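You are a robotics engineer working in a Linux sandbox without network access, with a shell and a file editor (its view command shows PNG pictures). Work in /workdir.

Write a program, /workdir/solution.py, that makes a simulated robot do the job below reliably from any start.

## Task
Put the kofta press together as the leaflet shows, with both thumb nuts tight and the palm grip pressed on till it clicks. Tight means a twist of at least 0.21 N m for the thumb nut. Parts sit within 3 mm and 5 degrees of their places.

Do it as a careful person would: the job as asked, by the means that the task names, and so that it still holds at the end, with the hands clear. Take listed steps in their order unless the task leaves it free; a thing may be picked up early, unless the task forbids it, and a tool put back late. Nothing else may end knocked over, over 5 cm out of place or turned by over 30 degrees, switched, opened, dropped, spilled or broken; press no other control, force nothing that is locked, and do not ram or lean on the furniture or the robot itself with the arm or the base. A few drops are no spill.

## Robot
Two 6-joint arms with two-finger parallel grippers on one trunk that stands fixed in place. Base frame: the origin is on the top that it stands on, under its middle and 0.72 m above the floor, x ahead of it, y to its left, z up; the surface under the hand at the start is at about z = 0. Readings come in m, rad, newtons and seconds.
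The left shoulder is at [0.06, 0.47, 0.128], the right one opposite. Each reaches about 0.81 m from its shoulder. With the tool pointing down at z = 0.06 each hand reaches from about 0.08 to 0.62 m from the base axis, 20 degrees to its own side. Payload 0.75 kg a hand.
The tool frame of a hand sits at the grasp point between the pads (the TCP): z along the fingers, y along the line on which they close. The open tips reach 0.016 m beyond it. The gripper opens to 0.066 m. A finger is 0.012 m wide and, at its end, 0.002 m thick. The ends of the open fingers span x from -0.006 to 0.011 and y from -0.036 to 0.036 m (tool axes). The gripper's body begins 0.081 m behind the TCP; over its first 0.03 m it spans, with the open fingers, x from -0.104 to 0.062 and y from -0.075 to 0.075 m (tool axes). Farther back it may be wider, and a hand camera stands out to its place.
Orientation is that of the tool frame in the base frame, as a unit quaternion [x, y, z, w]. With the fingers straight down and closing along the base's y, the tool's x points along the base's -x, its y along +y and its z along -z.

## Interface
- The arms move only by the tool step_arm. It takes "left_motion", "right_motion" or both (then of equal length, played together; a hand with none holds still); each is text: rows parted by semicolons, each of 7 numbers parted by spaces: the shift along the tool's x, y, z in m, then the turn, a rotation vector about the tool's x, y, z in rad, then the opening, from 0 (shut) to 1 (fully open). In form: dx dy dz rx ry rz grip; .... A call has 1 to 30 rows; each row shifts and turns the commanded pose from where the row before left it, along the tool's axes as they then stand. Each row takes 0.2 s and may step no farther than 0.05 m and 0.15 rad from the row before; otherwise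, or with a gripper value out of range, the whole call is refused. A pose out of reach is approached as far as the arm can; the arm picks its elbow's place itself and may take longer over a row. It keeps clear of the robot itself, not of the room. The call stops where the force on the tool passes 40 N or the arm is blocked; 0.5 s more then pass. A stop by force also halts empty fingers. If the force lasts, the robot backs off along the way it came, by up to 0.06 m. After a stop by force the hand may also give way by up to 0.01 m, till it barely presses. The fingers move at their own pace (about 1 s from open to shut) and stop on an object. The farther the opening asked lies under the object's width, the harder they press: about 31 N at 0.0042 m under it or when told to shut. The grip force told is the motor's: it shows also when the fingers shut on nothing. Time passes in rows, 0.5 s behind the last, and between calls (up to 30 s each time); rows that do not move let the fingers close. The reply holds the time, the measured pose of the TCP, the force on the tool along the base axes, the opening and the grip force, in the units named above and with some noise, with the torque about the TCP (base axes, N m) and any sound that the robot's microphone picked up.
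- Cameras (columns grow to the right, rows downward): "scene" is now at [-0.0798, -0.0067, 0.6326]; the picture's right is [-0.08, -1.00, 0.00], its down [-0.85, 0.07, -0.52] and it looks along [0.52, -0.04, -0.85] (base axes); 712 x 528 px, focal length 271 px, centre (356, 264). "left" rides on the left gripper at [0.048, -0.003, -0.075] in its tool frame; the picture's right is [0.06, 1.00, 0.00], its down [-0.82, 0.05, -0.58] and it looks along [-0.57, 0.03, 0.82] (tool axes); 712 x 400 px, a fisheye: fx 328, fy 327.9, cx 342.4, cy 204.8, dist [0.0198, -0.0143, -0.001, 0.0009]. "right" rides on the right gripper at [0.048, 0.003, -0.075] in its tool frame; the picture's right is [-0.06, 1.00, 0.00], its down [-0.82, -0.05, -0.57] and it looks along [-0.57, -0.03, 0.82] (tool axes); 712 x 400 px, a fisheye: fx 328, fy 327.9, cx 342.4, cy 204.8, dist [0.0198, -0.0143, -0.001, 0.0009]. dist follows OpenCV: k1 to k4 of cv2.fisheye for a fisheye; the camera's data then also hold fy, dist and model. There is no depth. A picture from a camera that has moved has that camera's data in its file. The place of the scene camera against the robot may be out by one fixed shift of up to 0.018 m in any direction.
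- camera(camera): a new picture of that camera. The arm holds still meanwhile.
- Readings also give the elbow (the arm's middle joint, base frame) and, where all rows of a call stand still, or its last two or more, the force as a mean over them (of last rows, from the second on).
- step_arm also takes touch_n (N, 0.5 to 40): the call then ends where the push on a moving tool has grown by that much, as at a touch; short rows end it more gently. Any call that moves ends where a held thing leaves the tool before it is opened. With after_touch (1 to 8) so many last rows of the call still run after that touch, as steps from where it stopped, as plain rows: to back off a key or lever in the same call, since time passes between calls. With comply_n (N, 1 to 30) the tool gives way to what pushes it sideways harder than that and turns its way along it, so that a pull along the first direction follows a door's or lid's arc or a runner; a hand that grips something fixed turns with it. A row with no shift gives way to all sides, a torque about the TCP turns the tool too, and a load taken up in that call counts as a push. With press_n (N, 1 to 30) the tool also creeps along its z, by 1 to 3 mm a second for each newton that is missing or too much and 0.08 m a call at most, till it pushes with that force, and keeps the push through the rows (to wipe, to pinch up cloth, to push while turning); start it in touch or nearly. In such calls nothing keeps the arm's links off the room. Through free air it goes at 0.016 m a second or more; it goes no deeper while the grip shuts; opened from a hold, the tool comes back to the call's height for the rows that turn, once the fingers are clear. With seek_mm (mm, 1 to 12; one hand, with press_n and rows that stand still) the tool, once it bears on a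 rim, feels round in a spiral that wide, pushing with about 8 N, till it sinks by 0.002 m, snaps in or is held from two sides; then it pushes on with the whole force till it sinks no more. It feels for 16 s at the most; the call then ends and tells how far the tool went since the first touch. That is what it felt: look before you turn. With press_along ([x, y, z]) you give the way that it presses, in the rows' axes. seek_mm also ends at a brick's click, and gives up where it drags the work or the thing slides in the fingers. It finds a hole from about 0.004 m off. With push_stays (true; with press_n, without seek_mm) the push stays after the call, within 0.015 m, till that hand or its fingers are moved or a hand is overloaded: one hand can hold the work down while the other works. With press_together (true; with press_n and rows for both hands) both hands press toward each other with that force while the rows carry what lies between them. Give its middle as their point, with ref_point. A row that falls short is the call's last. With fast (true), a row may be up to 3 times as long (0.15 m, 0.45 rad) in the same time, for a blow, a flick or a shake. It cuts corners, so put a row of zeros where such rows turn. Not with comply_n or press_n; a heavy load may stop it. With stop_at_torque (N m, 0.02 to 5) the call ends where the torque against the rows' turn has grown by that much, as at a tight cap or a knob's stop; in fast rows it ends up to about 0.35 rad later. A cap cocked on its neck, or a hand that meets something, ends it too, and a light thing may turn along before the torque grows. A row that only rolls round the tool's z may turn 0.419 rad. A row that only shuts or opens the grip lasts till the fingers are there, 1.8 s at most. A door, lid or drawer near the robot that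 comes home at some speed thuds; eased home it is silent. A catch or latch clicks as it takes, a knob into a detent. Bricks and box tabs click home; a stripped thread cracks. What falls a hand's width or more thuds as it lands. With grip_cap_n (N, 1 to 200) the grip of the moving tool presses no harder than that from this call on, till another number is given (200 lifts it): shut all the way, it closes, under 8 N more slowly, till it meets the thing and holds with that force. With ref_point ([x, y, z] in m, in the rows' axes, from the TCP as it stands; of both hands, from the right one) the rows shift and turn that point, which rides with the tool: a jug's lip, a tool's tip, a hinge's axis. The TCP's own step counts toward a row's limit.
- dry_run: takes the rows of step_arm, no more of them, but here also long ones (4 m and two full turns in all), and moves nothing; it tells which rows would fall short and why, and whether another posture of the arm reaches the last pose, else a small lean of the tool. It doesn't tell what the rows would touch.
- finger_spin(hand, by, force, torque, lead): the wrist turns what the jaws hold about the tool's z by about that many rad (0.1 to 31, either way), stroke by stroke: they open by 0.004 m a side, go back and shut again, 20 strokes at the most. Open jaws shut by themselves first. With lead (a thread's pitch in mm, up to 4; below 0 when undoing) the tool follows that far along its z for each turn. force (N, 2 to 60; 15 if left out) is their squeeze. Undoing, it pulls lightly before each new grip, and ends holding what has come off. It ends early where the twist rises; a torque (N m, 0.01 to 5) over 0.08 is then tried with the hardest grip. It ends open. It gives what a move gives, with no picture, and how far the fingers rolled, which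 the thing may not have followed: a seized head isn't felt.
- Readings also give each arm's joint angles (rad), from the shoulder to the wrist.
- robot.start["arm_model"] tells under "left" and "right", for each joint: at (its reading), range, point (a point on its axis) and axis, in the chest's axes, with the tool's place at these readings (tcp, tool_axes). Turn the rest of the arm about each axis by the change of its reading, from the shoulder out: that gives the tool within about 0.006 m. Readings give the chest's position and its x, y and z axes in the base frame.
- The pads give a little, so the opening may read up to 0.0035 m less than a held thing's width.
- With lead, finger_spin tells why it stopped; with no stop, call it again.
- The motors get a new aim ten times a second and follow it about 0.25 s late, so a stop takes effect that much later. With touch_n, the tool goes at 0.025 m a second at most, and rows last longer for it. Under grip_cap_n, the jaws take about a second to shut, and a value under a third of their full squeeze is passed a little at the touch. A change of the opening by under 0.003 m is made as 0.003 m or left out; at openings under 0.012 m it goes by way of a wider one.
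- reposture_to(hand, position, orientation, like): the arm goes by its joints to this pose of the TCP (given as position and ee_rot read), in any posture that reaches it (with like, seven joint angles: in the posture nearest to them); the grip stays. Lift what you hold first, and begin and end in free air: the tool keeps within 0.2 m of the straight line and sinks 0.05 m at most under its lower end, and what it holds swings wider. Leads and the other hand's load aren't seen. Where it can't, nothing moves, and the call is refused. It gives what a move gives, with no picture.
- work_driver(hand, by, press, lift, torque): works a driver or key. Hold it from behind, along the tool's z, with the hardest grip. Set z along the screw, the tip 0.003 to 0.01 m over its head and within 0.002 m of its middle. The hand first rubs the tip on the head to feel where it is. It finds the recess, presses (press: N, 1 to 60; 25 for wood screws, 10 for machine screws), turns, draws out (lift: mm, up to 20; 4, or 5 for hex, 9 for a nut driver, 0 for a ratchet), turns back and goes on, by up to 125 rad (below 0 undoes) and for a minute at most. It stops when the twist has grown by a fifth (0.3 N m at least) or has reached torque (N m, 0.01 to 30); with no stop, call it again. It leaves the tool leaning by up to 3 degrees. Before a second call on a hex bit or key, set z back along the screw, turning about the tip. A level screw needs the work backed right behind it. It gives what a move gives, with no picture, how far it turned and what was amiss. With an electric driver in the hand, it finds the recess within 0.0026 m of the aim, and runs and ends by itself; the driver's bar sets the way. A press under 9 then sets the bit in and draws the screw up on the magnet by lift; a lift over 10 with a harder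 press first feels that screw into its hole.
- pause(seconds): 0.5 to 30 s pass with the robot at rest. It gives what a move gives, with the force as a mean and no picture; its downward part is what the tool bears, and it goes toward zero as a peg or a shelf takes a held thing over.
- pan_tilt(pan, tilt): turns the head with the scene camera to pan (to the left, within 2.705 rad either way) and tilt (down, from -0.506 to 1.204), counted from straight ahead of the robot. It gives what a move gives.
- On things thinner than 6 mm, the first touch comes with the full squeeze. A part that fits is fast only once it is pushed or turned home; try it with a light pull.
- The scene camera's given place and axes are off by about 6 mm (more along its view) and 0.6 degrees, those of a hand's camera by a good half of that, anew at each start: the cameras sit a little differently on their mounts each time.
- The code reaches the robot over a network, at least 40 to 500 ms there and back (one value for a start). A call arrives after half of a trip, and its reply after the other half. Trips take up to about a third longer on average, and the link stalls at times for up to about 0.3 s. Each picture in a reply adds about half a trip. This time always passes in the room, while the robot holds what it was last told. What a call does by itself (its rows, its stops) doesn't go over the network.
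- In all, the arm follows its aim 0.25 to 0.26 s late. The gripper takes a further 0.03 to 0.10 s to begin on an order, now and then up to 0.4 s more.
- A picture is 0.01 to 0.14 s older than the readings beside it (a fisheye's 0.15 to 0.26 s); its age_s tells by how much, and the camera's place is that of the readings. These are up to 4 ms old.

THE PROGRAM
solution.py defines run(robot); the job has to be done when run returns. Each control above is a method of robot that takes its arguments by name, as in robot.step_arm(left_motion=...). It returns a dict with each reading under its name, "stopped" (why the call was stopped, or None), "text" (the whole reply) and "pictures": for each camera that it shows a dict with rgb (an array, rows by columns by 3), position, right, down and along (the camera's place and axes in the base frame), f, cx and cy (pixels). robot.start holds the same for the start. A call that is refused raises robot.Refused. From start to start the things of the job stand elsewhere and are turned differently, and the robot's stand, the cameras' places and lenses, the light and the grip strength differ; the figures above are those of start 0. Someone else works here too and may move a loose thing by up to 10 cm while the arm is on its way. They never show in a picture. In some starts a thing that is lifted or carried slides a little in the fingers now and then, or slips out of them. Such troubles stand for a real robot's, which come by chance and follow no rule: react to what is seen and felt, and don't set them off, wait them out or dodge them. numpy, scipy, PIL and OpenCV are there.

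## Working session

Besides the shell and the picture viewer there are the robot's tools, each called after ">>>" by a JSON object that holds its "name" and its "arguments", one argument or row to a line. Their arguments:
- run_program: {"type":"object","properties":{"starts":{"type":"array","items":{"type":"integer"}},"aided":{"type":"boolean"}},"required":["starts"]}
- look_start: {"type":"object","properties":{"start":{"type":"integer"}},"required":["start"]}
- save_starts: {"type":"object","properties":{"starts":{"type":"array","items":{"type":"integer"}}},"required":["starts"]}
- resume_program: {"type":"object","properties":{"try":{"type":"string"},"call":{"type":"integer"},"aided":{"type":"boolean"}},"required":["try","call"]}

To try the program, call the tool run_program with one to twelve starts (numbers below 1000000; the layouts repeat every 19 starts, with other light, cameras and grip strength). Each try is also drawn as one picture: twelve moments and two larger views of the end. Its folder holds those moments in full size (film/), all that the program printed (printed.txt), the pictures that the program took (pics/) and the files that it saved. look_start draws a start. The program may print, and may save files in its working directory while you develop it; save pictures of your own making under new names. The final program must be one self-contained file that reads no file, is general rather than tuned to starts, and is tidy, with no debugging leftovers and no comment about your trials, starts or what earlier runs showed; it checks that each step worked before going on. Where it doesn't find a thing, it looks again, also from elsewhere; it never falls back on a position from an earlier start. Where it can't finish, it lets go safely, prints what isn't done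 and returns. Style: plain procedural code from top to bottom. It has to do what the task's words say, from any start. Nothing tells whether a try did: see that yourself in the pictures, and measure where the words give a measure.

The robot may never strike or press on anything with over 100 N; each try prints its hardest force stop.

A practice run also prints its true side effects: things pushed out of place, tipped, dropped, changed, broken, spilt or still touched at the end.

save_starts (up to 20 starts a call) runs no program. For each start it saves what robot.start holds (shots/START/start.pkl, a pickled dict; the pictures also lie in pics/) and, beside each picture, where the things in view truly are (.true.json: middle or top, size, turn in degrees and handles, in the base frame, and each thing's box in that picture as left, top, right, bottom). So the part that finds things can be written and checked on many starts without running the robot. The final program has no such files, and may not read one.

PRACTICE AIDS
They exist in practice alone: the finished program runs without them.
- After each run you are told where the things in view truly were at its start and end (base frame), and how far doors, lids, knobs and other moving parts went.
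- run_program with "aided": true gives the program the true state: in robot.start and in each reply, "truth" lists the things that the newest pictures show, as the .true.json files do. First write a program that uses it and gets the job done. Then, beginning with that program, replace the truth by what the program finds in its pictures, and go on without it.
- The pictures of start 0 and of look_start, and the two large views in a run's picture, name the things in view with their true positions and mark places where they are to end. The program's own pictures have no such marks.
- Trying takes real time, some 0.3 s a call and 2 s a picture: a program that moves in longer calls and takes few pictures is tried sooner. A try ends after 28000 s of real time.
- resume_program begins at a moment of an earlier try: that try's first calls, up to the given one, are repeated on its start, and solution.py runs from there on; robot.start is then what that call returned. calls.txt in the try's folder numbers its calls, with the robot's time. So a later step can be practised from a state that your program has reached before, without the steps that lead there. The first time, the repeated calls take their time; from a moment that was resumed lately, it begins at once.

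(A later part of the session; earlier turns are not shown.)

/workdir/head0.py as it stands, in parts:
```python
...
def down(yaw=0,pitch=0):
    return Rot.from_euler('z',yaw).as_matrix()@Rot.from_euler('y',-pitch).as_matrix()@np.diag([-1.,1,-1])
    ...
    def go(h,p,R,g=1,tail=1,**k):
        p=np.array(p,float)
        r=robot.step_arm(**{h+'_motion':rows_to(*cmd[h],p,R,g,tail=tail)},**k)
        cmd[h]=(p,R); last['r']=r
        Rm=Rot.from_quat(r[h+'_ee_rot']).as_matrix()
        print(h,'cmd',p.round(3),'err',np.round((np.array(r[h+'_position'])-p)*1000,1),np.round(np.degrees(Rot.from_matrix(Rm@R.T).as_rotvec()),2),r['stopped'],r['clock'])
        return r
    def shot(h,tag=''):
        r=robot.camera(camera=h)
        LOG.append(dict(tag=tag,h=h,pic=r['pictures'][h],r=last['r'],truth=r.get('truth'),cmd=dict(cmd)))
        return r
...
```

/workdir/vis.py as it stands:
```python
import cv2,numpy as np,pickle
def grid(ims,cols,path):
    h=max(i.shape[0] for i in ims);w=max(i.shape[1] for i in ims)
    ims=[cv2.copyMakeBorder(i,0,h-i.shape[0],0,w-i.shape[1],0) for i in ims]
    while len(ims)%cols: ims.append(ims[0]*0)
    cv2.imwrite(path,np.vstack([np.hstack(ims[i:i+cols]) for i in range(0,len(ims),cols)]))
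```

View /workdir/v/a.png

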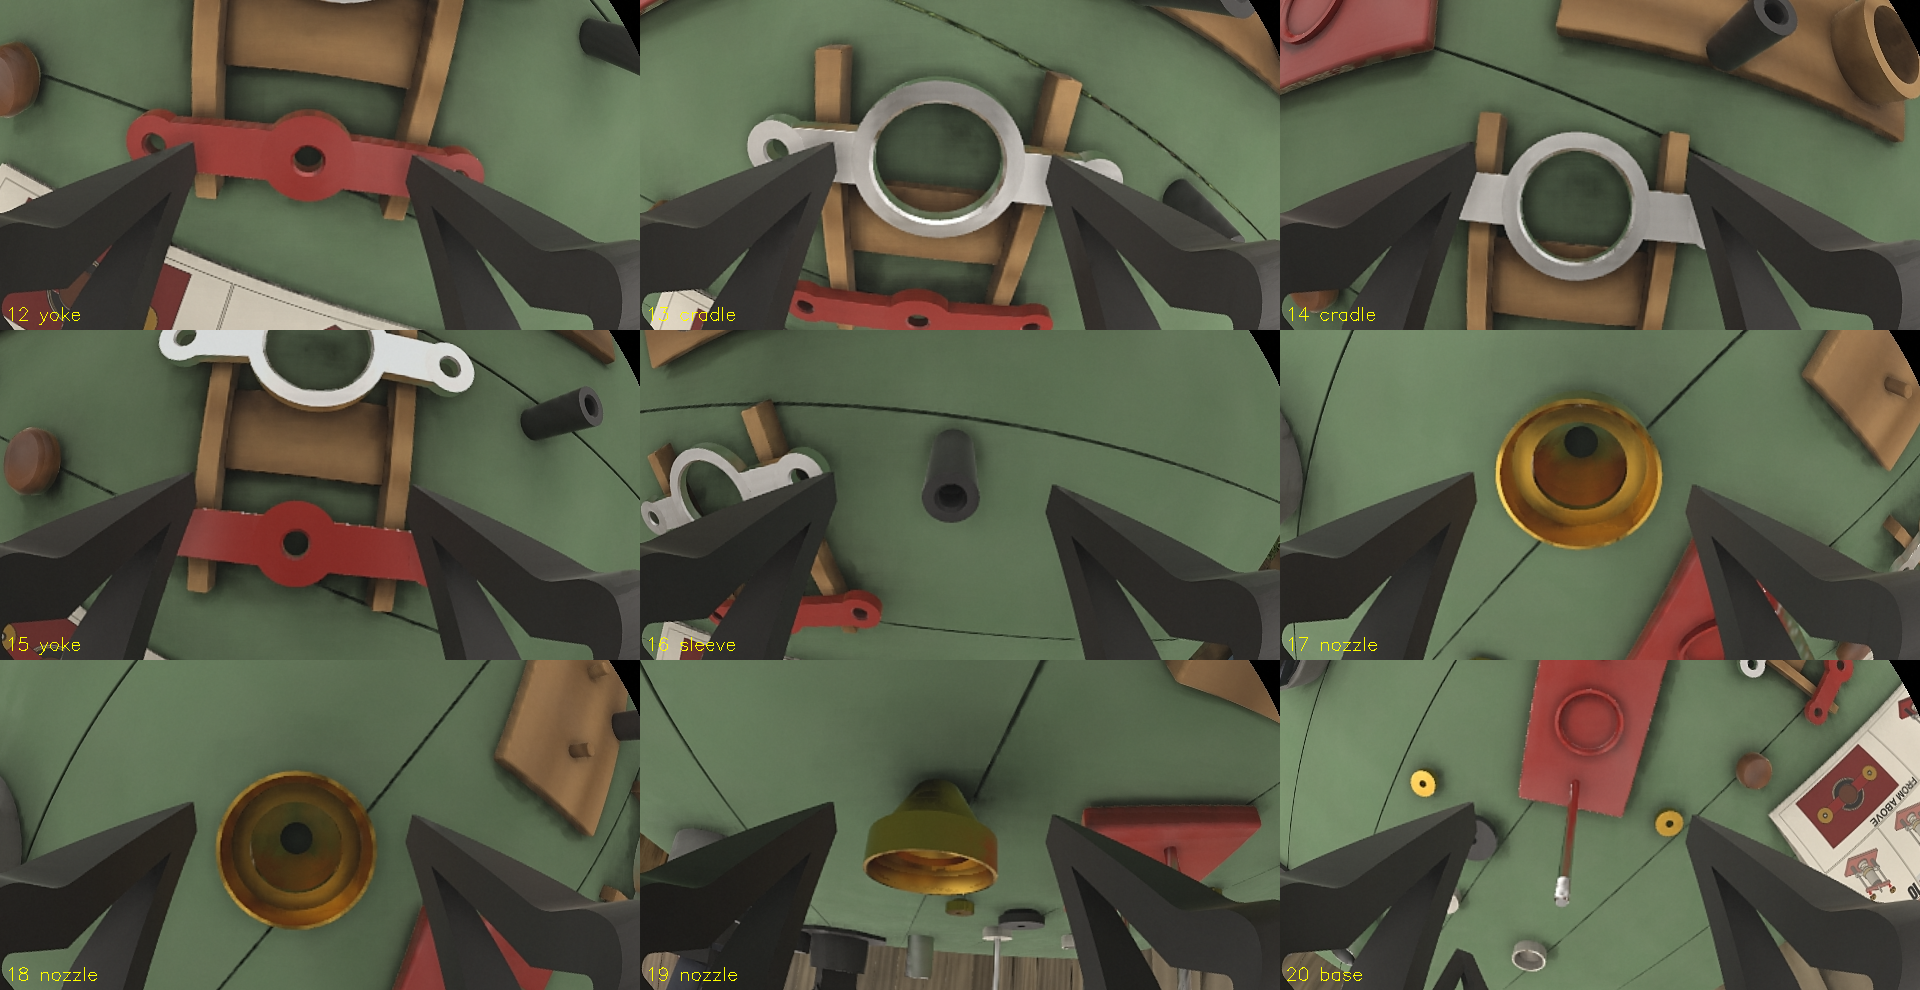

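View /workdir/v/b.png

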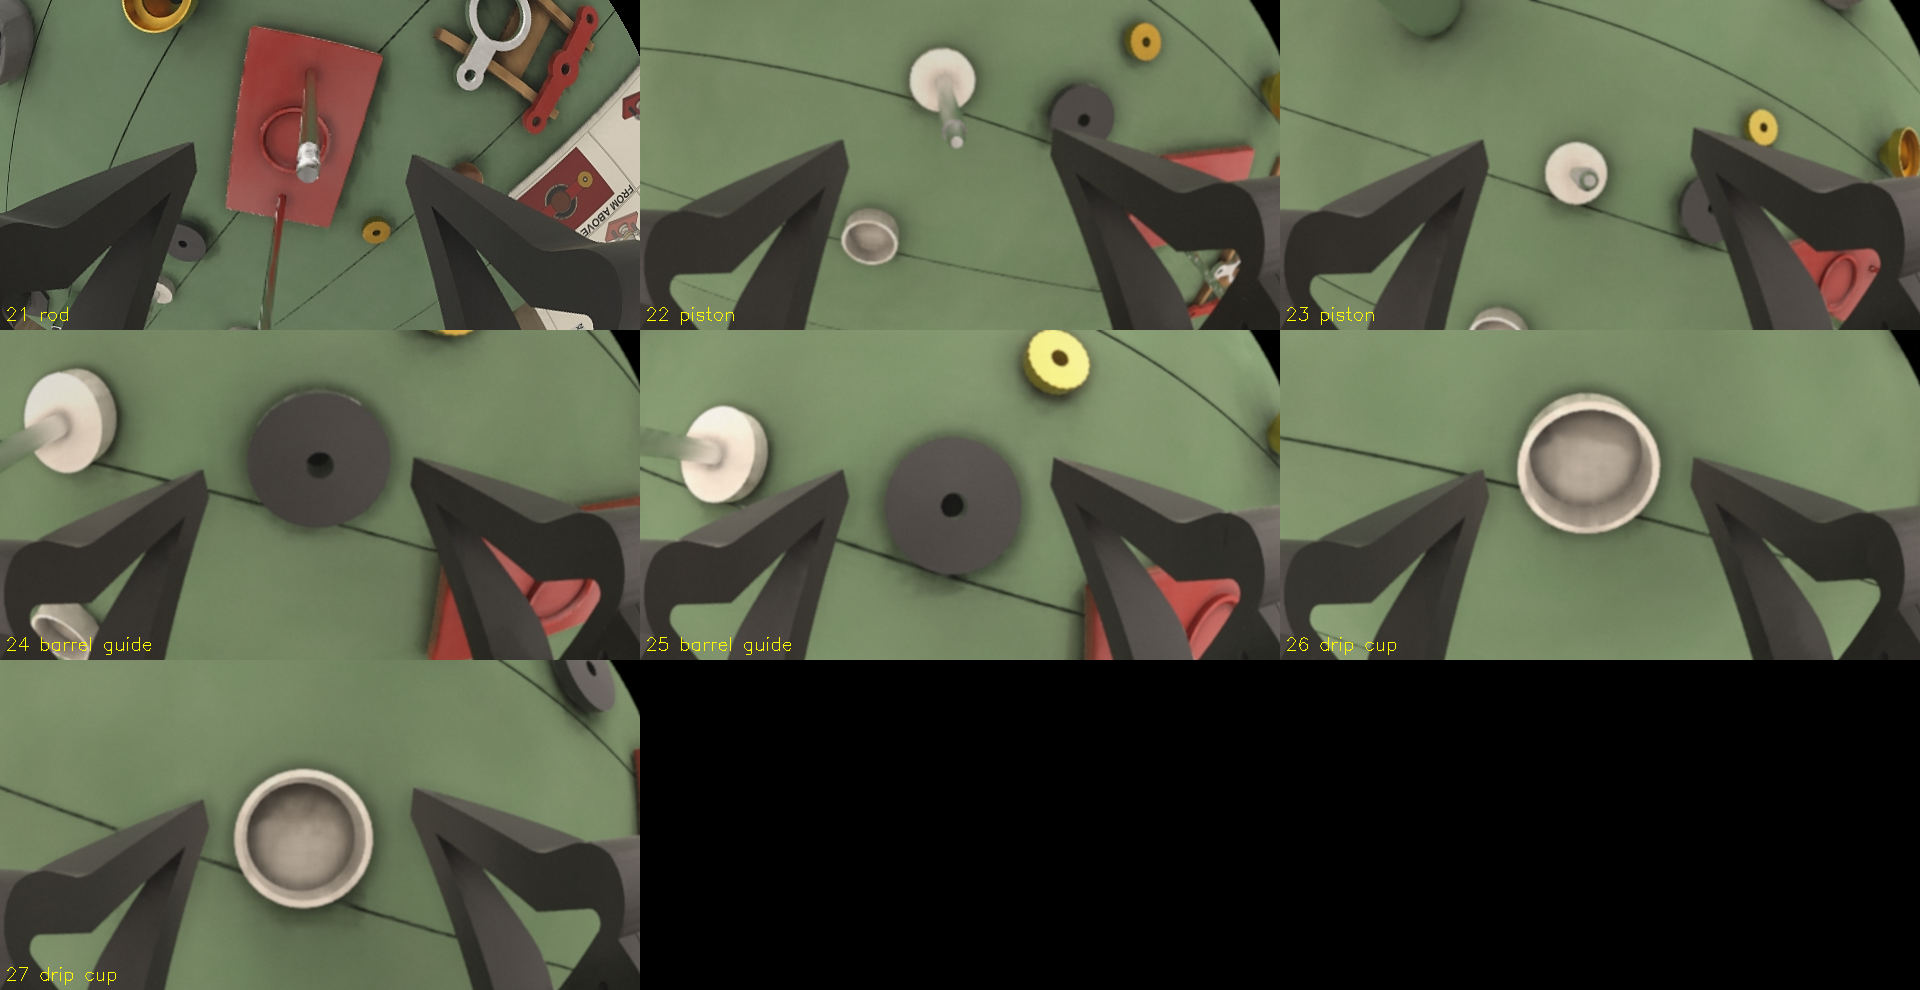

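```bash
cd /workdir; cat > kin.py <<'E'
import numpy as np
from scipy.spatial.transform import Rotation as Rot
def rx(a): c,s=np.cos(a),np.sin(a); return np.array([[1,0,0],[0,c,-s],[0,s,c]])
def ry(a): c,s=np.cos(a),np.sin(a); return np.array([[c,0,s],[0,1,0],[-s,0,c]])
def rz(a): c,s=np.cos(a),np.sin(a); return np.array([[c,-s,0],[s,c,0],[0,0,1]])
SIDE={'left':1,'right':-1}
TOOL=np.array([[0,0,1.],[0,1,0],[-1,0,0]])
def fk(h,q,P=(0.06,0.47,0.128,0.05955,0.3,0.3,0.2)):
    s=SIDE[h]
    R=rz(-s*q[0])@ry(q[1]); p=np.array([P[0],s*P[1],P[2]])+R@[P[3],0,P[4]]
    R=R@ry(q[2]-np.pi/2); p=p+R@[P[5],0,0]
    R=R@rx(-s*q[3])@ry(q[4])@rx(-s*q[5]); p=p+R@[P[6],0,0]
    return p,R@TOOL
E
python3 - <<'E'
from kin import *
import pickle
from scipy.optimize import least_squares
L=pickle.load(open('/workdir/runs/003_start0/log.pkl','rb'))
D=[]
for l in L:
    for h in SIDE:
        r=l['r'];q=np.delete(r[h+'_joint angles'],2);D.append((h,q,np.array(r[h+'_position']),Rot.from_quat(r[h+'_ee_rot']).as_matrix(),r[h+'_elbow']))
for h,q,p,R,e in D[::7]:
    a,b=fk(h,q);print(h,q,((a-p)*1000).round(1),np.degrees(Rot.from_matrix(b.T@R).as_rotvec()).round(2))
for l in L[::4]:
    h=l['h'];r=l['r'];R=Rot.from_quat(r[h+'_ee_rot']).as_matrix();c=l['pic']
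    print(h,(R.T@(c['position']-r[h+'_position'])).round(4),(R.T@c['right']).round(3),(R.T@c['along']).round(3))
E
```

```text
left [-0.072  0.229  1.375  0.056  0.948 -0.082] [-0.2  0.8 -0.1] [-0.   -0.03  0.03]
right [0.97  0.658 0.602 0.    1.895 0.972] [ 0.5 -0.2  0.3] [0.05 0.02 0.  ]
left [ 0.595  0.407  1.381 -0.414  0.887  0.782] [ 0.2  0.  -0.7] [ 0.01 -0.09 -0.03]
right [0.97  0.661 0.6   0.    1.897 0.972] [ 0.3 -0.3 -0.3] [ 0.03 -0.07  0.  ]
left [0.325 0.412 1.616 0.286 1.529 0.546] [-0.  -0.1 -0.2] [-0.   -0.04 -0.02]
right [0.97  0.663 0.599 0.    1.897 0.972] [ 0.6 -0.2 -0.6] [-0.02 -0.1   0.  ]
left [ 0.904  0.175  1.395 -0.007  1.59  -0.098] [-0.1 -0.  -0.7] [-0.08 -0.1  -0.12]
right [0.979 0.45  1.52  0.002 1.159 0.674] [ 0.1 -0.5  0. ] [ 0.04 -0.04 -0.06]
left [ 0.288 -0.33   1.676  0.003  1.803  0.286] [ 0.   0.6 -0.7] [ 0.07 -0.11  0.08]
right [1.035 0.66  1.356 0.3   1.438 0.665] [-0.9 -0.1 -0.5] [-0.12 -0.14  0.07]
left [ 0.0488 -0.0025 -0.0757] [0.059 0.998 0.   ] [-0.572  0.034  0.819]
left [ 0.0488 -0.0024 -0.0756] [ 0.059  0.998 -0.   ] [-0.572  0.034  0.819]
left [ 0.0488 -0.0023 -0.0755] [0.059 0.998 0.   ] [-0.572  0.034  0.82 ]
left [ 0.0491 -0.0023 -0.0749] [ 0.06   0.998 -0.002] [-0.573  0.036  0.819]
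left [ 0.0496 -0.0026 -0.075 ] [ 0.061  0.998 -0.002] [-0.573  0.036  0.819]
left [ 0.0488 -0.0041 -0.0749] [0.061 0.998 0.001] [-0.573  0.034  0.819]
right [ 0.0472  0.003  -0.0739] [-0.06   0.998 -0.001] [-0.573 -0.033  0.819]
right [ 0.0472  0.003  -0.0742] [-0.06   0.998 -0.002] [-0.572 -0.033  0.819]
```

```bash
cd /workdir; cat >> kin.py <<'E'
LIM=np.array([[-3.05,3.05],[-1.81,1.22],[0.035,3.1],[-3.05,3.05],[-1.83,2.19],[-3.05,3.05]])
def ik(h,p,R,flip=False):
    s=SIDE[h]; W=R@TOOL.T
    w=p-0.2*W[:,0]-[0.06,s*0.47,0.128]
    yaw=np.arctan2(w[1],w[0]); r=np.hypot(w[0],w[1]); d=np.hypot(r,w[2])
    a=np.hypot(0.05955,0.3); b=0.3
    if not 0.08<d<a+b-1e-4: return None
    up=np.arctan2(w[2],r)+np.arccos((a*a+d*d-b*b)/(2*a*d))
    q1=np.arctan2(0.3,0.05955)-up
    bend=np.pi-np.arccos((a*a+b*b-d*d)/(2*a*b))
    q2=bend-up-q1+np.pi/2
    M=(rz(yaw)@ry(q1+q2-np.pi/2)).T@W
    q4=np.arccos(np.clip(M[0,0],-1,1)); q3=np.arctan2(M[1,0],-M[2,0]); q5=np.arctan2(M[0,1],M[0,2])
    if flip: q4=-q4; q3-=np.sign(q3)*np.pi; q5-=np.sign(q5)*np.pi
    return np.array([-s*yaw,q1,q2,-s*q3,q4,-s*q5])
def ok(h,p,R):
    q=ik(h,np.array(p,float),R)
    return q is not None and (q>LIM[:,0]+0.05).all() and (q<LIM[:,1]-0.05).all() and q[2]>0.35
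E
python3 -c "
from kin import *
for h in SIDE:
  q=np.array([0.595,0.407,1.381,-0.414,0.887,0.782]);print(ik(h,*fk(h,q)))
"
cat kin.py head0.py > solution.py; cat >> solution.py <<'E'
def body(robot,go,shot,cmd):
    T={}
    for t in robot.start['truth']: T.setdefault(t['name'],[]).append(t)
    b=T['press base'][0]; c=np.array(b['centre']); yaw=np.radians(b['yaw'])
    rng=np.random.default_rng(1)
    for h in ('left','right'):
        o='left' if h=='right' else 'right'
        go(o,[*cmd[o][0][:2],0.27],down(0,0))
        go(o,[0.25,SIDE[o]*0.47,0.3],down(0,0))
        az=np.arctan2(c[1]-SIDE[h]*0.47,c[0]-0.06)
        n=0
        while n<22:
            R=down(az+rng.uniform(-1.2,1.2),rng.uniform(-0.2,0.8))
            al=R@[-0.4,0,0.92]
            z=rng.uniform(0.25,0.36)
            p=np.array([c[0],c[1],0.06])+al*(z+0.06-0.06)/al[2]*1.0
            p=np.array([c[0],c[1],0.06])-al*(z+0.06-0.06)/-al[2]-R@[0.048,0,-0.075]
            if not ok(h,p,R) or p[2]<0.24 and np.hypot(*(p-c)[:2])<0.2 or p[2]<0.2: continue
            go(h,p,R,tail=2);shot(h,'cal');n+=1
    go('right',[0.25,-0.47,0.3],down(0,0))
    rod=c+0.065*np.array([np.cos(yaw),np.sin(yaw),0])
    R=down(yaw-np.pi,0)
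    go('left',[rod[0],rod[1],0.26],R)
    go('left',[rod[0],rod[1],0.16],R,tail=2);shot('left','rod')
    r=go('left',[rod[0],rod[1],0.16],R,g=0,tail=8);shot('left','rod');print(r['text'])
    for z in (0.17,0.18,0.2):
        r=go('left',[rod[0],rod[1],z],R,g=0,tail=3);print(r['left_force'],r['left_torque'],shot('left','lift')['truth'][0])
    r=go('left',[rod[0],rod[1],0.165],R,g=0,tail=3);print(r['left_force'],r['left_torque'],shot('left','lift')['truth'][0])
    for i in range(1,5):
        r=go('left',[rod[0]-0.01*i,rod[1]+0.018*i,0.165],R,g=0,tail=3);print(r['left_force'],r['left_torque'],shot('left','drag')['truth'][0])
    go('left',cmd['left'][0],R,g=1,tail=6)
    go('left',cmd['left'][0]+[0,0,0.1],R,g=1)
E
```

```text
[ 0.595  0.407  1.381 -0.414  0.887  0.782]
[ 0.595  0.407  1.381 -0.414  0.887  0.782]
```

>>> {"name": "run_program", "arguments": {
  "starts": [0],
  "aided": true
}}

```text
start 0: the program ran to its end; ended at 154 s after 116 calls; force stops 1, the hardest at 53 N; side effects: none; picture: runs/004_start0/film.png
truly, at the start (base frame, m): press base middle [0.343, 0.095, 0.096], turned 116.0 degrees; drip cup middle [0.478, -0.216, 0.01], turned -94.0 degrees; leg sleeve middle [0.366, 0.428, 0.025], turned 159.0 degrees; leg sleeve middle [0.298, 0.338, 0.037], turned -17.0 degrees; ring cradle middle [0.397, 0.3, 0.02], turned -73.0 degrees; brass nozzle middle [0.181, 0.136, 0.022], turned -52.0 degrees; steel barrel middle [0.229, -0.361, 0.04], turned -124.0 degrees; piston middle [0.327, -0.197, 0.066], turned -39.0 degrees; barrel guide middle [0.318, -0.085, 0.009], turned 175.0 degrees; yoke bar middle [0.483, 0.326, 0.02], turned -73.0 degrees; thumb nut middle [0.476, 0.066, 0.007], turned -165.0 degrees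; thumb nut middle [0.238, -0.06, 0.007], turned -123.0 degrees; palm grip middle [0.501, 0.171, 0.014], turned 151.0 degrees; wooden rest middle [0.435, 0.312, 0.008], turned -73.0 degrees; drying board middle [0.252, 0.364, 0.022], turned -77.0 degrees; leaflet middle [0.671, 0.357, 0.133], turned -93.0 degrees
truly, at the end (base frame, m): press base middle [0.342, 0.097, 0.096], turned 116.0 degrees; drip cup middle [0.478, -0.216, 0.01], turned -94.0 degrees; leg sleeve middle [0.366, 0.428, 0.025], turned 159.0 degrees; leg sleeve middle [0.298, 0.338, 0.037], turned -17.0 degrees; ring cradle middle [0.397, 0.3, 0.02], turned -73.0 degrees; brass nozzle middle [0.181, 0.136, 0.022], turned -52.0 degrees; steel barrel middle [0.229, -0.361, 0.04], turned -124.0 degrees; piston middle [0.327, -0.197, 0.066], turned -39.0 degrees; barrel guide middle [0.318, -0.085, 0.009], turned 175.0 degrees; yoke bar middle [0.483, 0.326, 0.02], turned -73.0 degrees; thumb nut middle [0.476, 0.066, 0.007], turned -165.0 degrees; thumb nut middle [0.238, -0.06, 0.007], turned -123.0 degrees; palm grip middle [0.501, 0.171, 0.014], turned 151.0 degrees; drying board middle [0.252, 0.364, 0.022], turned -77.0 degrees; wooden rest middle [0.435, 0.312, 0.008], turned -73.0 degrees
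ad pan, tilt: [-0.084, 1.025]
left cmd [0.315 0.153 0.17 ] err [-0.7 -0.  -7.6] [0.53 0.21 0.09] None 138.5
[-1.1, 0.3, -11.4] [-0.03, -0.14, -0.01] {'name': 'press base', 'centre': [0.342, 0.095, 0.096], 'size': [0.18, 0.11, 0.193], 'yaw': 116.0, 'tilt': 0, 'foot_top_z': [0.0, 0.193]}
left cmd [0.315 0.153 0.18 ] err [ -2.9   3.1 -10.9] [ 1.75  1.07 -0.01] None 140.3
[-6.0, 5.1, -8.8] [0.04, -0.17, -0.01] {'name': 'press base', 'centre': [0.342, 0.095, 0.098], 'size': [0.18, 0.11, 0.193], 'yaw': 116.0, 'tilt': 1, 'foot_top_z': [0.0, 0.195]}
left cmd [0.315 0.153 0.2  ] err [ -2.5   4.6 -10.1] [ 2.31  1.53 -0.07] stopped in row 3 (left hand): the held thing left the tool; the commanded pose is now the measured one 142.0
[-3.6, 5.3, 0.8] [-0.11, -0.12, -0.03] {'name': 'press base', 'centre': [0.343, 0.095, 0.098], 'size': [0.18, 0.11, 0.193], 'yaw': 116.0, 'tilt': 1, 'foot_top_z': [0.0, 0.197]}
left cmd [0.315 0.153 0.165] err [-4.6 10.3 17.6] [ 1.15  0.77 -0.01] stopped in row 3 (left hand): the force on the tool passed its limit at 53 N (the readings are from after the stop); the commanded pose is now the measured one 143.3
[-2.4, 2.5, -2.4] [-0.1, -0.05, 0.03] {'name': 'press base', 'centre': [0.342, 0.097, 0.096], 'size': [0.18, 0.11, 0.193], 'yaw': 116.0, 'tilt': 0, 'foot_top_z': [0.0, 0.193]}
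left cmd [0.305 0.171 0.165] err [-4.   6.5 17.2] [ 1.53  0.94 -0.27] None 144.9
[3.4, -4.1, 1.0] [0.11, 0.09, 0.06] {'name': 'press base', 'centre': [0.342, 0.097, 0.096], 'size': [0.18, 0.11, 0.193], 'yaw': 116.0, 'tilt': 0, 'foot_top_z': [0.0, 0.193]}
left cmd [0.295 0.189 0.165] err [-4.2  7.2 18.4] [ 1.43  1.   -0.27] None 146.5
[2.7, -4.0, 1.4] [0.06, 0.11, 0.04] {'name': 'press base', 'centre': [0.342, 0.097, 0.096], 'size': [0.18, 0.11, 0.193], 'yaw': 116.0, 'tilt': 0, 'foot_top_z': [0.0, 0.193]}
left cmd [0.285 0.207 0.165] err [-5.   6.5 20.8] [ 1.37  0.9  -0.27] None 148.2
[2.9, -3.8, 1.9] [0.09, 0.12, 0.0] {'name': 'press base', 'centre': [0.342, 0.097, 0.096], 'size': [0.18, 0.11, 0.193], 'yaw': 116.0, 'tilt': 0, 'foot_top_z': [0.0, 0.193]}
left cmd [0.275 0.225 0.165] err [-4.1  6.8 20.6] [ 1.21  0.86 -0.27] None 149.8
[2.7, -4.5, 1.8] [0.07, 0.11, 0.03] {'name': 'press base', 'centre': [0.342, 0.097, 0.096], 'size': [0.18, 0.11, 0.193], 'yaw': 116.0, 'tilt': 0, 'foot_top_z': [0.0, 0.193]}
left cmd [0.275 0.225 0.165] err [-4.4  7.8 20.5] [ 1.31  0.8  -0.42] None 152.8
left cmd [0.275 0.225 0.265] err [-4.6  8.6 22.8] [ 0.87  0.53 -0.52] None 154.2
```

```bash
cd /workdir; grep -n -A8 "^clock" runs/004_start0/printed.txt | head -12; python3 - <<'E'
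from vis import *
L=pickle.load(open('/workdir/runs/004_start0/log.pkl','rb'))
for l in L[44:]: print(l['tag'],l['r']['left_grip_width'],l['r']['left_grasp_force'])
ims=[l['pic']['rgb'][...,::-1][:330,40:680].copy() for l in L[44:50]]
grid(ims,3,'/workdir/v/a.png')
E
```

```text
53:clock: 136.9
54-left_position: [0.3139, 0.1532, 0.1621]
55-left_ee_rot: [0.529, 0.848, 0.001, 0.001]
56-left_force: [-0.7, 0.3, 4.5]
57-left_mean force: [-0.41, 0.17, 3.68]
58-left_torque: [0.12, -0.01, 0.01]
59-left_grip_width: 0.0059
60-left_grasp_force: 31.3
61-left_joint angles: [0.897, 0.173, 0.0, 1.571, -0.003, 1.398, -0.22]
rod 0.0661 0.0
rod 0.0059 31.3
lift 0.0059 31.0
lift 0.0032 31.3
lift 0.0 24.9
lift 0.0 24.2
drag 0.0 24.1
drag 0.0 23.7
drag 0.0 24.2
drag 0.0 24.3
```

View /workdir/v/a.png

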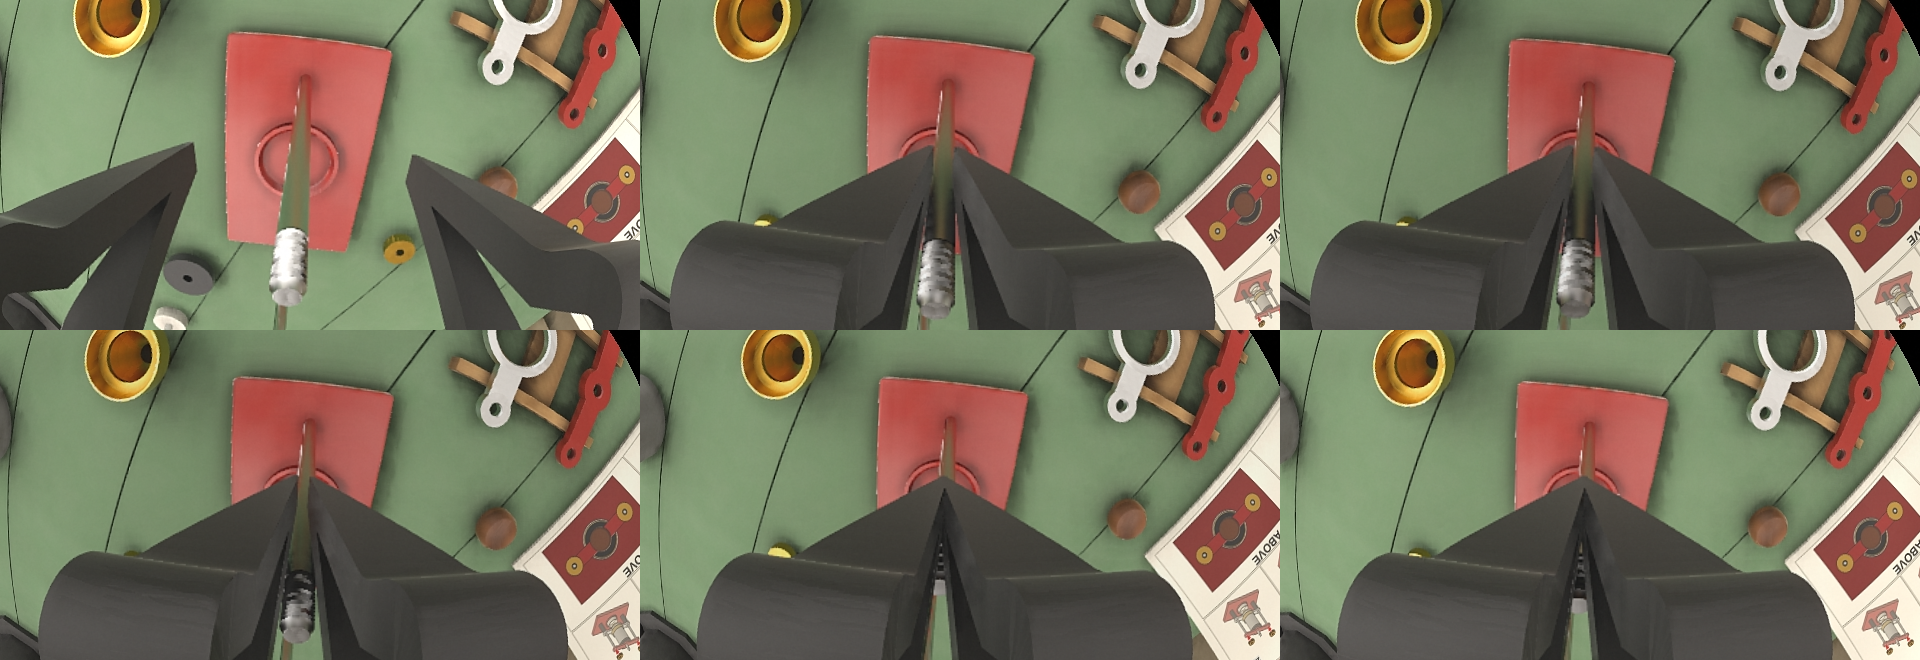

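```bash
cd /workdir; cat >> vis.py <<'E'
def project(c,P):
    P=np.atleast_2d(P)-c['position']
    X,Y,Z=P@c['right'],P@c['down'],P@c['along']
    if 'dist' not in c: return np.stack([c['f']*X/Z+c['cx'],c['f']*Y/Z+c['cy']],-1)
    r=np.hypot(X,Y)+1e-12;t=np.arctan2(r,Z);k=c['dist'];t2=t*t
    d=t*(1+t2*(k[0]+t2*(k[1]+t2*(k[2]+t2*k[3]))))/r
    return np.stack([c['f']*X*d+c['cx'],c['fy']*Y*d+c['cy']],-1)
def crop(im,c,r,s):
    M=np.array([[s,0,s*(r-c[0])],[0,s,s*(r-c[1])]],float)
    return cv2.warpAffine(im,M,(int(2*r*s),int(2*r*s)),flags=cv2.INTER_CUBIC)
E
python3 - <<'E'
from vis import *
L=pickle.load(open('/workdir/runs/004_start0/log.pkl','rb'))
ims=[]
for l in L[0:44:6]:
    im=l['pic']['rgb'][...,::-1].copy()
    u=project(l['pic'],[0.343,0.095,0.08])[0]
    ims.append(crop(im,u,115,2))
grid(ims,4,'/workdir/v/a.png')
E
```

```text
(no output)
```

View /workdir/v/a.png

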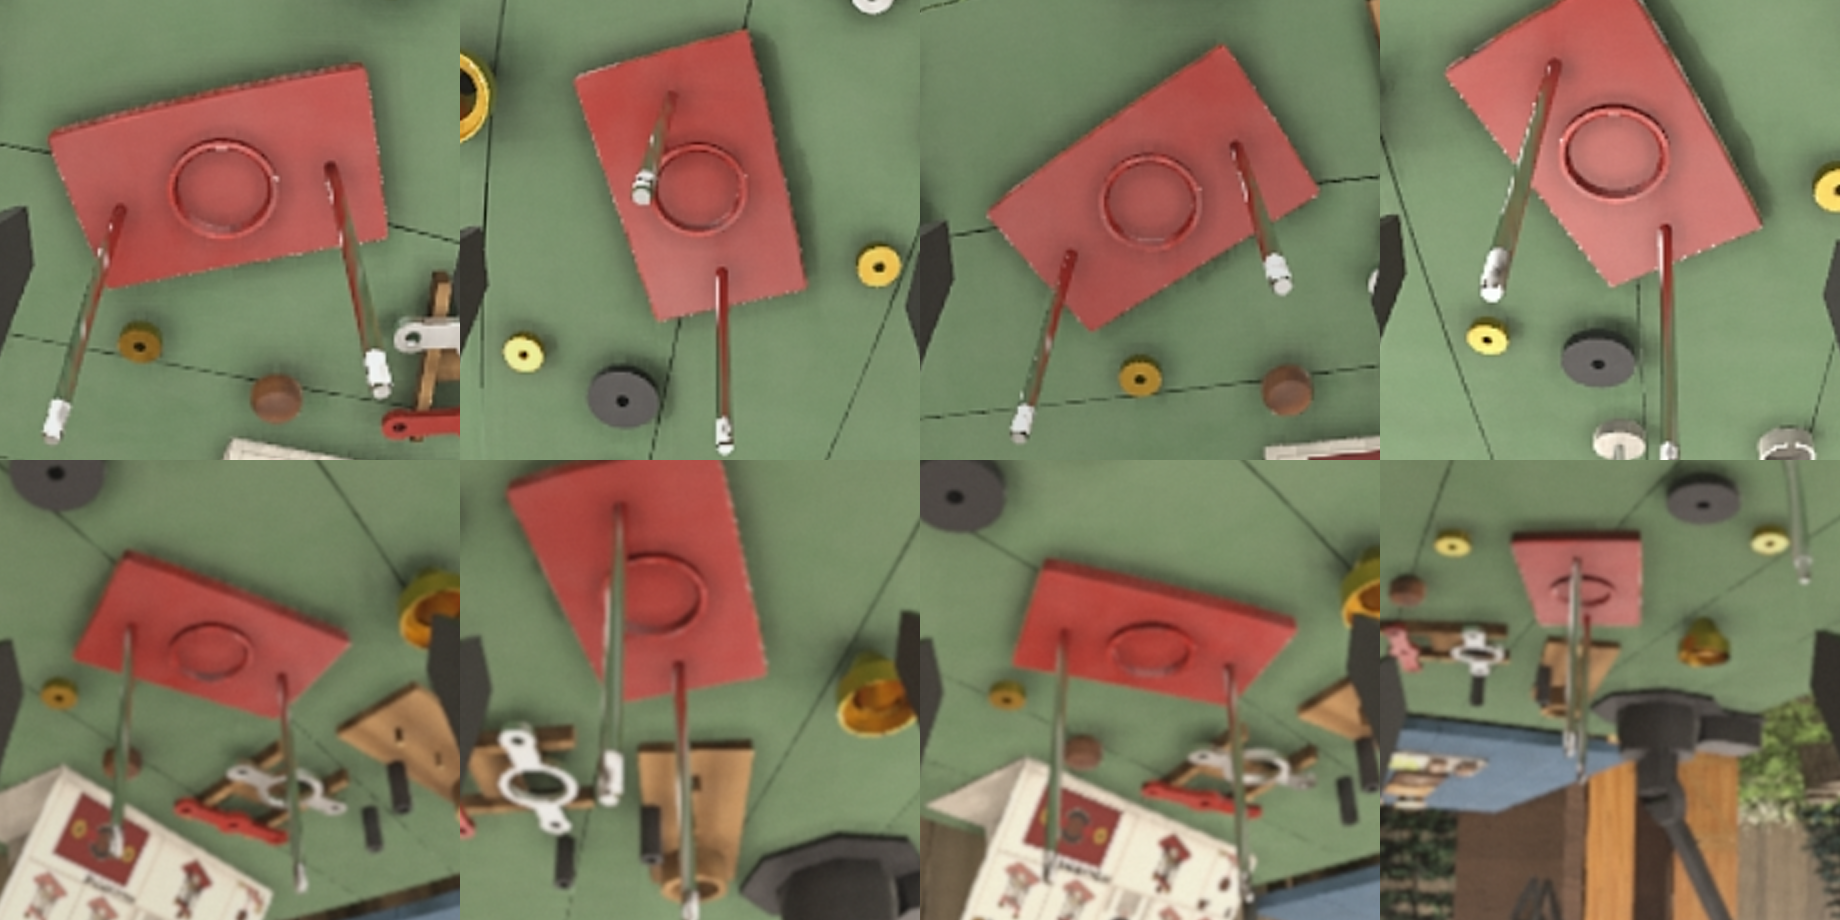

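```bash
cd /workdir; cat > cal1.py <<'E'
from vis import *
from kin import *
from scipy.optimize import least_squares
def camT(c):
    T=np.eye(4);T[:3,:3]=np.stack([c['right'],c['down'],c['along']],1);u,_,v=np.linalg.svd(T[:3,:3]);T[:3,:3]=u@v;T[:3,3]=c['position'];return T
def withT(c,T):
    d=dict(c);d['right'],d['down'],d['along'],d['position']=T[:3,0],T[:3,1],T[:3,2],T[:3,3];return d
def upd(T,x):
    T=T.copy();T[:3,:3]=Rot.from_rotvec(x[3:]).as_matrix()@T[:3,:3];T[:3,3]+=x[:3];return T
def base_pts(eye,D):
    th,sp,ro,ri,rh,top,rr=D
    P=[];Tn=[];K=[]
    for n,t,a,b in(((1,0),(0,1),.09,.055),((-1,0),(0,-1),.09,.055),((0,1),(-1,0),.055,.09),((0,-1),(1,0),.055,.09)):
        z=0 if np.dot(n,eye[:2])>a else th
        for s in np.linspace(-b+.004,b-.004,int(b/.002)):
            P.append([n[0]*a+t[0]*s,n[1]*a+t[1]*s,z]);Tn.append([*t,0]);K.append(0)
    for s in(-1,1):
        c=np.array([s*sp,0]);d=eye[:2]-c;d/=np.linalg.norm(d);w=np.array([-d[1],d[0]])
        for e in(-1,1):
            for z in np.linspace(.02,.175,30): P.append([*(c+e*rr*w),z]);Tn.append([0,0,e]);K.append(1)
            for z in np.linspace(.18,top-.004,6): P.append([*(c+e*rr*w),z]);Tn.append([0,0,e]);K.append(2)
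        for a in(-.6,-.3,0,.3,.6):
            v=-d*np.cos(a)+w*np.sin(a);P.append([*(c+v*.0025),top]);Tn.append([-v[1],v[0],0]);K.append(3)
    return np.array(P),np.array(Tn,float),np.array(K)
def profiles(im,uv,n,span):
    o=np.arange(-span-1,span+1.01,.5);t=np.stack([-n[:,1],n[:,0]],1)
    out=0
    for k in(-1,0,1):
        p=(uv+k*t)[:,None]+o[None,:,None]*n[:,None]
        out=out+cv2.remap(im,p.astype('f4'),None,cv2.INTER_CUBIC,borderMode=cv2.BORDER_REPLICATE)/3
    return o[2:-2],(out[:,4:]-out[:,:-4])
def measure(im,c,B,D,span):
    eye=(c['position']-B[:3,3])@B[:3,:3]
    P,Tn,K=base_pts(eye,D);W=P@B[:3,:3].T+B[:3,3]
    uv=project(c,W);t=project(c,W+1e-4*Tn@B[:3,:3].T)-uv;t/=np.linalg.norm(t,axis=1)[:,None]
    n=np.stack([-t[:,1],t[:,0]],1)
    o,g=profiles(im,uv,n,span)
    s=np.where((K==0)[:,None],-(g[...,0]-g[...,1]),np.where((K==1)[:,None],np.linalg.norm(g,axis=2),-(g[...,2]+g[...,0])/2))
    s=s*np.exp(-.5*(o/span)**2)
    j=np.clip(s.argmax(1),1,len(o)-2);i=np.arange(len(j));a,b,d=s[i,j-1],s[i,j],s[i,j+1]
    off=o[j]+.5*np.clip(.5*(a-d)/(a-2*b+d-1e-9),-1,1)
    w=(b>np.where(K==0,25,12))*(uv[:,0]>5)*(uv[:,0]<705)*(uv[:,1]>3)*(uv[:,1]<396)*np.where(K==1,.5,1)
    return uv+n*off[:,None],n,w,K,eye
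def resid(c,B,D,m):
    P,_,_=base_pts(m[4],D)
    return ((project(c,P@B[:3,:3].T+B[:3,3])-m[0])*m[1]).sum(1)*m[2]
def fit(c,B,D):
    im=c['rgb'].astype('f4');T0=camT(c);x=np.zeros(6)
    for span in(30,20,12,8,5,5,3,3,2,2):
        m=measure(im,withT(c,upd(T0,x)),B,D,span)
        if span>5: m[2][m[3]>0]=0
        P=base_pts(m[4],D)[0]@B[:3,:3].T+B[:3,3]
        f=lambda x:np.r_[((project(withT(c,upd(T0,x)),P)-m[0])*m[1]).sum(1)*m[2],x/[.02,.02,.02,.1,.1,.1]*(span/5)]
        x=least_squares(f,x,loss='cauchy',f_scale=span/5,x_scale=[.01]*3+[.03]*3,max_nfev=15).x
    return x,m
if __name__=='__main__':
    L=pickle.load(open('/workdir/runs/004_start0/log.pkl','rb'))[:44]
    B=np.eye(4);B[:3,:3]=rz(np.radians(116));B[:3,3]=[.3426,.095,0]
    D=np.array([.012,.063,.03,.027,.016,.193,.004])
    for it in range(3):
        R=[fit(l['pic'],B,D) for l in L]
        idx=[0,1,5,6]
        def f(d):
            E=D.copy();E[idx]=d;out=[]
            for l,(x,m) in zip(L,R):
                r0=resid(withT(l['pic'],upd(camT(l['pic']),x)),B,D,m)
                J=np.stack([(resid(withT(l['pic'],upd(camT(l['pic']),x+1e-5*e)),B,D,m)-r0)/1e-5 for e in np.eye(6)],1)
                w=1/np.sqrt(1+(r0/.4)**2)
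                Jd=np.stack([(resid(withT(l['pic'],upd(camT(l['pic']),x)),B,D+1e-5*np.eye(7)[k],m)-r0)/1e-5 for k in idx],1)
                A=np.c_[Jd,r0]*w[:,None];J=J*w[:,None];out.append(A-J@np.linalg.lstsq(J,A,rcond=None)[0])
            A=np.vstack(out);return -np.linalg.lstsq(A[:,:-1],A[:,-1],rcond=None)[0]
        D[idx]+=f(D[idx]);print(D)
    out=[];ims=[]
    for l,(x,m) in zip(L,R):
        c=l['pic'];T0=camT(c);T1=upd(T0,x);r=l['r'];h=l['h'];p=np.array(r[h+'_position']);Rt=Rot.from_quat(r[h+'_ee_rot']).as_matrix()
        E=T1@np.linalg.inv(T0);dp=E[:3,:3]@p+E[:3,3]-p
        res=resid(withT(c,T1),B,D,m)
        print(h,np.delete(r[h+'_joint angles'],2),'dp',(dp*1000).round(1),'rot w',np.degrees(x[3:]).round(1),'tool',np.degrees(x[3:]@Rt).round(1),'med %.2f'%np.median(abs(res[m[2]>0])))
        out.append((h,np.delete(r[h+'_joint angles'],2),T0,T1))
    pickle.dump(out,open('cal004.pkl','wb'))
E
time python3 cal1.py
```

```text
[0.01111859 0.06268005 0.03       0.027      0.016      0.19186358
 0.00388654]
[0.01053503 0.06249354 0.03       0.027      0.016      0.19107874
 0.00380931]
[0.01008638 0.06236294 0.03       0.027      0.016      0.19047103
 0.00376073]
left [ 1.223  0.251  1.049 -0.115  1.82   1.34 ] dp [-0.3  2.5 -6.5] rot w [-0.5  1.8  1.6] tool [ 0.   1.8 -1.6] med 0.16
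left [ 1.342  0.035  1.297 -0.204  1.744  1.168] dp [-1.1  3.3 -7.1] rot w [-0.3  1.8  1.6] tool [ 0.2  1.8 -1.6] med 0.12
left [-0.452 -0.543  1.93   0.607  1.843 -1.639] dp [7.1 1.5 6.8] rot w [-2.   0.3  1.4] tool [-0.1 -1.9 -1.6] med 0.14
left [ 0.913  0.236  1.094 -0.009  1.876 -0.131] dp [-0.2  2.5 -6.2] rot w [-0.9  1.4  1.7] tool [ 1.7 -0.1 -1.6] med 0.14
left [ 0.702  0.15   1.091  0.049  1.881 -0.916] dp [ 2.1  2.7 -3.3] rot w [-1.3  1.5  1.4] tool [ 1.3 -1.4 -1.4] med 0.13
left [ 0.347 -0.23   1.405  0.262  1.827 -1.019] dp [ 1.5  0.9 -2.8] rot w [-1.9  1.2  1.4] tool [ 1.  -1.7 -1.7] med 0.15
left [ 0.815  0.243  0.855 -0.028  2.068 -0.658] dp [ 2.1  2.4 -4.9] rot w [-1.   1.4  1.1] tool [ 1.6 -0.9 -1.1] med 0.12
left [ 0.93   0.265  0.963 -0.003  1.99   0.04 ] dp [ 0.3  3.  -5.7] rot w [-0.9  1.4  1.4] tool [ 1.7  0.2 -1.3] med 0.13
left [ 1.89  -0.162  1.361 -0.456  1.937  1.456] dp [-0.2  2.1  2. ] rot w [0.8 2.4 1.7] tool [-0.8  2.5 -1.5] med 0.14
left [ 0.321  0.264  0.997  0.344  1.908 -1.595] dp [ 14.9  19.9 -13.6] rot w [-4.3  3.6  2.3] tool [ 0.5 -5.5 -2.6] med 0.25
left [ 1.011 -0.009  1.232 -0.019  1.862  0.302] dp [-0.7  2.4 -5.9] rot w [-0.8  1.7  1.4] tool [ 1.6  0.8 -1.5] med 0.13
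left [ 0.977 -0.51   1.719 -0.03   1.625  0.068] dp [ 0.3  1.1 -5.5] rot w [-1.   2.2  1.3] tool [ 1.8  0.5 -2. ] med 0.11
left [ 1.077  0.222  0.962 -0.002  1.969  0.838] dp [ 0.2  2.3 -5.6] rot w [-0.5  1.6  1.4] tool [ 0.9  1.5 -1.4] med 0.12
left [ 2.423 -0.312  1.759 -0.618  1.941  1.868] dp [ 2.6  8.3 -5. ] rot w [1.  1.3 1.5] tool [-1.2  1.6 -1. ] med 0.10
left [-0.073 -0.152  1.396  0.476  1.916 -1.52 ] dp [ 5.2 -0.6 18.1] rot w [-0.5  0.3  0.8] tool [-0.1 -0.5 -0.8] med 0.23
left [1.045 0.365 0.871 0.045 1.92  1.248] dp [ 0.3  1.4 -4.7] rot w [-0.6  1.7  1.5] tool [ 0.3  1.8 -1.5] med 0.15
left [ 1.393  0.152  1.133 -0.232  1.827  1.354] dp [-0.5  3.4 -7.6] rot w [-0.3  1.7  1.4] tool [-0.1  1.7 -1.4] med 0.12
left [-0.218 -0.291  1.761  0.578  1.754 -1.667] dp [ 6.8  1.6 10.8] rot w [-1.2  0.6  1.5] tool [-0.3 -1.2 -1.6] med 0.25
left [ 0.606  0.065  1.335  0.161  1.66  -1.101] dp [ 3.   3.1 -2. ] rot w [-1.5  1.7  1.6] tool [ 1.2 -1.7 -1.8] med 0.16
left [1.002 0.192 1.155 0.007 1.812 0.536] dp [-0.3  2.1 -6.3] rot w [-0.7  1.6  1.7] tool [ 1.3  1.1 -1.6] med 0.11
left [ 0.689  0.339  0.911  0.065  1.881 -1.4  ] dp [17.4 -0.7 -4.9] rot w [-0.7  4.   0.9] tool [ 3.  -2.7 -1.1] med 0.25
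left [ 0.129  0.138  1.216  0.452  1.843 -1.621] dp [28.5  4.2  0.1] rot w [-1.8  3.9  0.3] tool [ 2.8 -2.8 -1.6] med 0.20
right [ 0.581  0.051  1.375  0.393  1.492 -1.045] dp [ 1.6 -4.3  6.4] rot w [1.9 0.2 5.2] tool [-2.3 -1.9 -4.7] med 0.16
right [ 1.342  0.171  1.302 -0.204  1.391  0.623] dp [ 2.5 -9.5 -3.5] rot w [-2.1  2.   4.4] tool [-1.3  2.9 -4.2] med 0.15
right [ 1.37  -0.262  1.703 -0.211  1.295  0.475] dp [-0.3 -8.2  4.3] rot w [-3.1  1.8  3.9] tool [-1.3  3.5 -3.7] med 0.19
right [-0.218 -0.717  1.946  0.668  1.819 -1.323] dp [-5.5 -3.  17.8] rot w [ 1.4 -3.1  5. ] tool [-0.9 -2.1 -5.6] med 0.19
right [ 1.264  0.286  1.066 -0.115  1.567  0.463] dp [ 2.9 -7.6 -0. ] rot w [-1.6  2.6  5. ] tool [-1.9  3.  -4.7] med 0.17
right [ 0.52   0.178  1.007  0.377  1.789 -1.086] dp [ 1.6 -5.1  7.5] rot w [1.8 0.3 6.1] tool [-2.4 -1.9 -5.6] med 0.13
right [ 0.899  0.326  1.11   0.185  1.473 -0.661] dp [ 0.5 -6.6  3.7] rot w [0.5 1.6 5.5] tool [-3.1 -0.4 -4.8] med 0.16
right [ 1.051 -0.625  2.04   0.04   1.15  -0.079] dp [-2.9 -6.9  6.7] rot w [-1.6  0.8  4.3] tool [-2.3  1.8 -3.6] med 0.17
right [ 0.801  0.391  0.988  0.258  1.571 -0.923] dp [ 2.  -4.9  4.4] rot w [1.3 1.2 5.4] tool [-2.6 -1.5 -4.8] med 0.20
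right [ 0.639 -0.274  1.696  0.34   1.374 -0.782] dp [ 1.1 -3.8  6. ] rot w [1.1 0.4 5.1] tool [-2.9 -1.  -4.2] med 0.18
right [ 1.461 -0.108  1.573 -0.286  1.339  0.705] dp [ 2.9 -7.5  7.5] rot w [-3.8  2.7  3.8] tool [-0.9  4.6 -3.8] med 0.16
right [ 1.253  0.258  1.239 -0.134  1.372  0.442] dp [ 3.8 -8.2  0. ] rot w [-1.8  2.6  4.5] tool [-2.   3.  -4.1] med 0.20
right [ 0.883  0.492  0.801  0.173  1.681 -0.78 ] dp [ 2.6 -5.6  3.3] rot w [0.9 1.8 5.6] tool [-3.  -1.1 -5.1] med 0.18
right [ 0.162 -0.586  1.899  0.562  1.58  -1.119] dp [-0.8 -2.  16.4] rot w [ 1.1 -1.4  5.3] tool [-2.1 -1.3 -5. ] med 0.20
right [ 1.571 -0.255  1.859 -0.429  1.159  0.888] dp [ 1.6 -9.5  0.3] rot w [-4.2  1.3  2.8] tool [ 0.3  3.9 -3.5] med 0.16
right [ 1.162  0.408  0.838 -0.035  1.731  0.173] dp [ 3.5 -8.2  1.9] rot w [-0.8  2.8  5.7] tool [-2.8  2.2 -5.3] med 0.14
right [ 1.972 -0.534  1.868 -0.539  1.538  1.073] dp [ -0.8 -12.5   2.1] rot w [-5.3  0.4  3.5] tool [ 0.7  4.2 -4.8] med 0.15
right [ 1.885 -0.119  1.648 -0.565  1.463  1.297] dp [  3.9 -10.4  -3.9] rot w [-5.2  1.1  2.9] tool [ 1.4  3.8 -4.4] med 0.13
right [ 0.703  0.363  0.853  0.288  1.758 -0.979] dp [ 1.5 -5.2  5.2] rot w [1.5 1.  6. ] tool [-2.5 -1.6 -5.4] med 0.15
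right [ 1.045  0.133  1.077  0.038  1.702 -0.143] dp [ 0.5 -7.9  3.6] rot w [-0.4  2.1  5.8] tool [-3.1  1.1 -5.2] med 0.17
right [-0.021  0.541  0.827  0.754  1.977 -1.709] dp [ 12.2 -22.2 -11.7] rot w [ 6.4 -2.1  5.1] tool [-0.4 -5.3 -6.7] med 0.15
right [ 0.85   0.077  1.484  0.243  1.265 -0.66 ] dp [ 1.9 -5.   4.7] rot w [0.6 1.1 4.7] tool [-2.9 -0.5 -3.9] med 0.20
real	0m10.158s
user	0m10.091s
sys	0m0.136s
```

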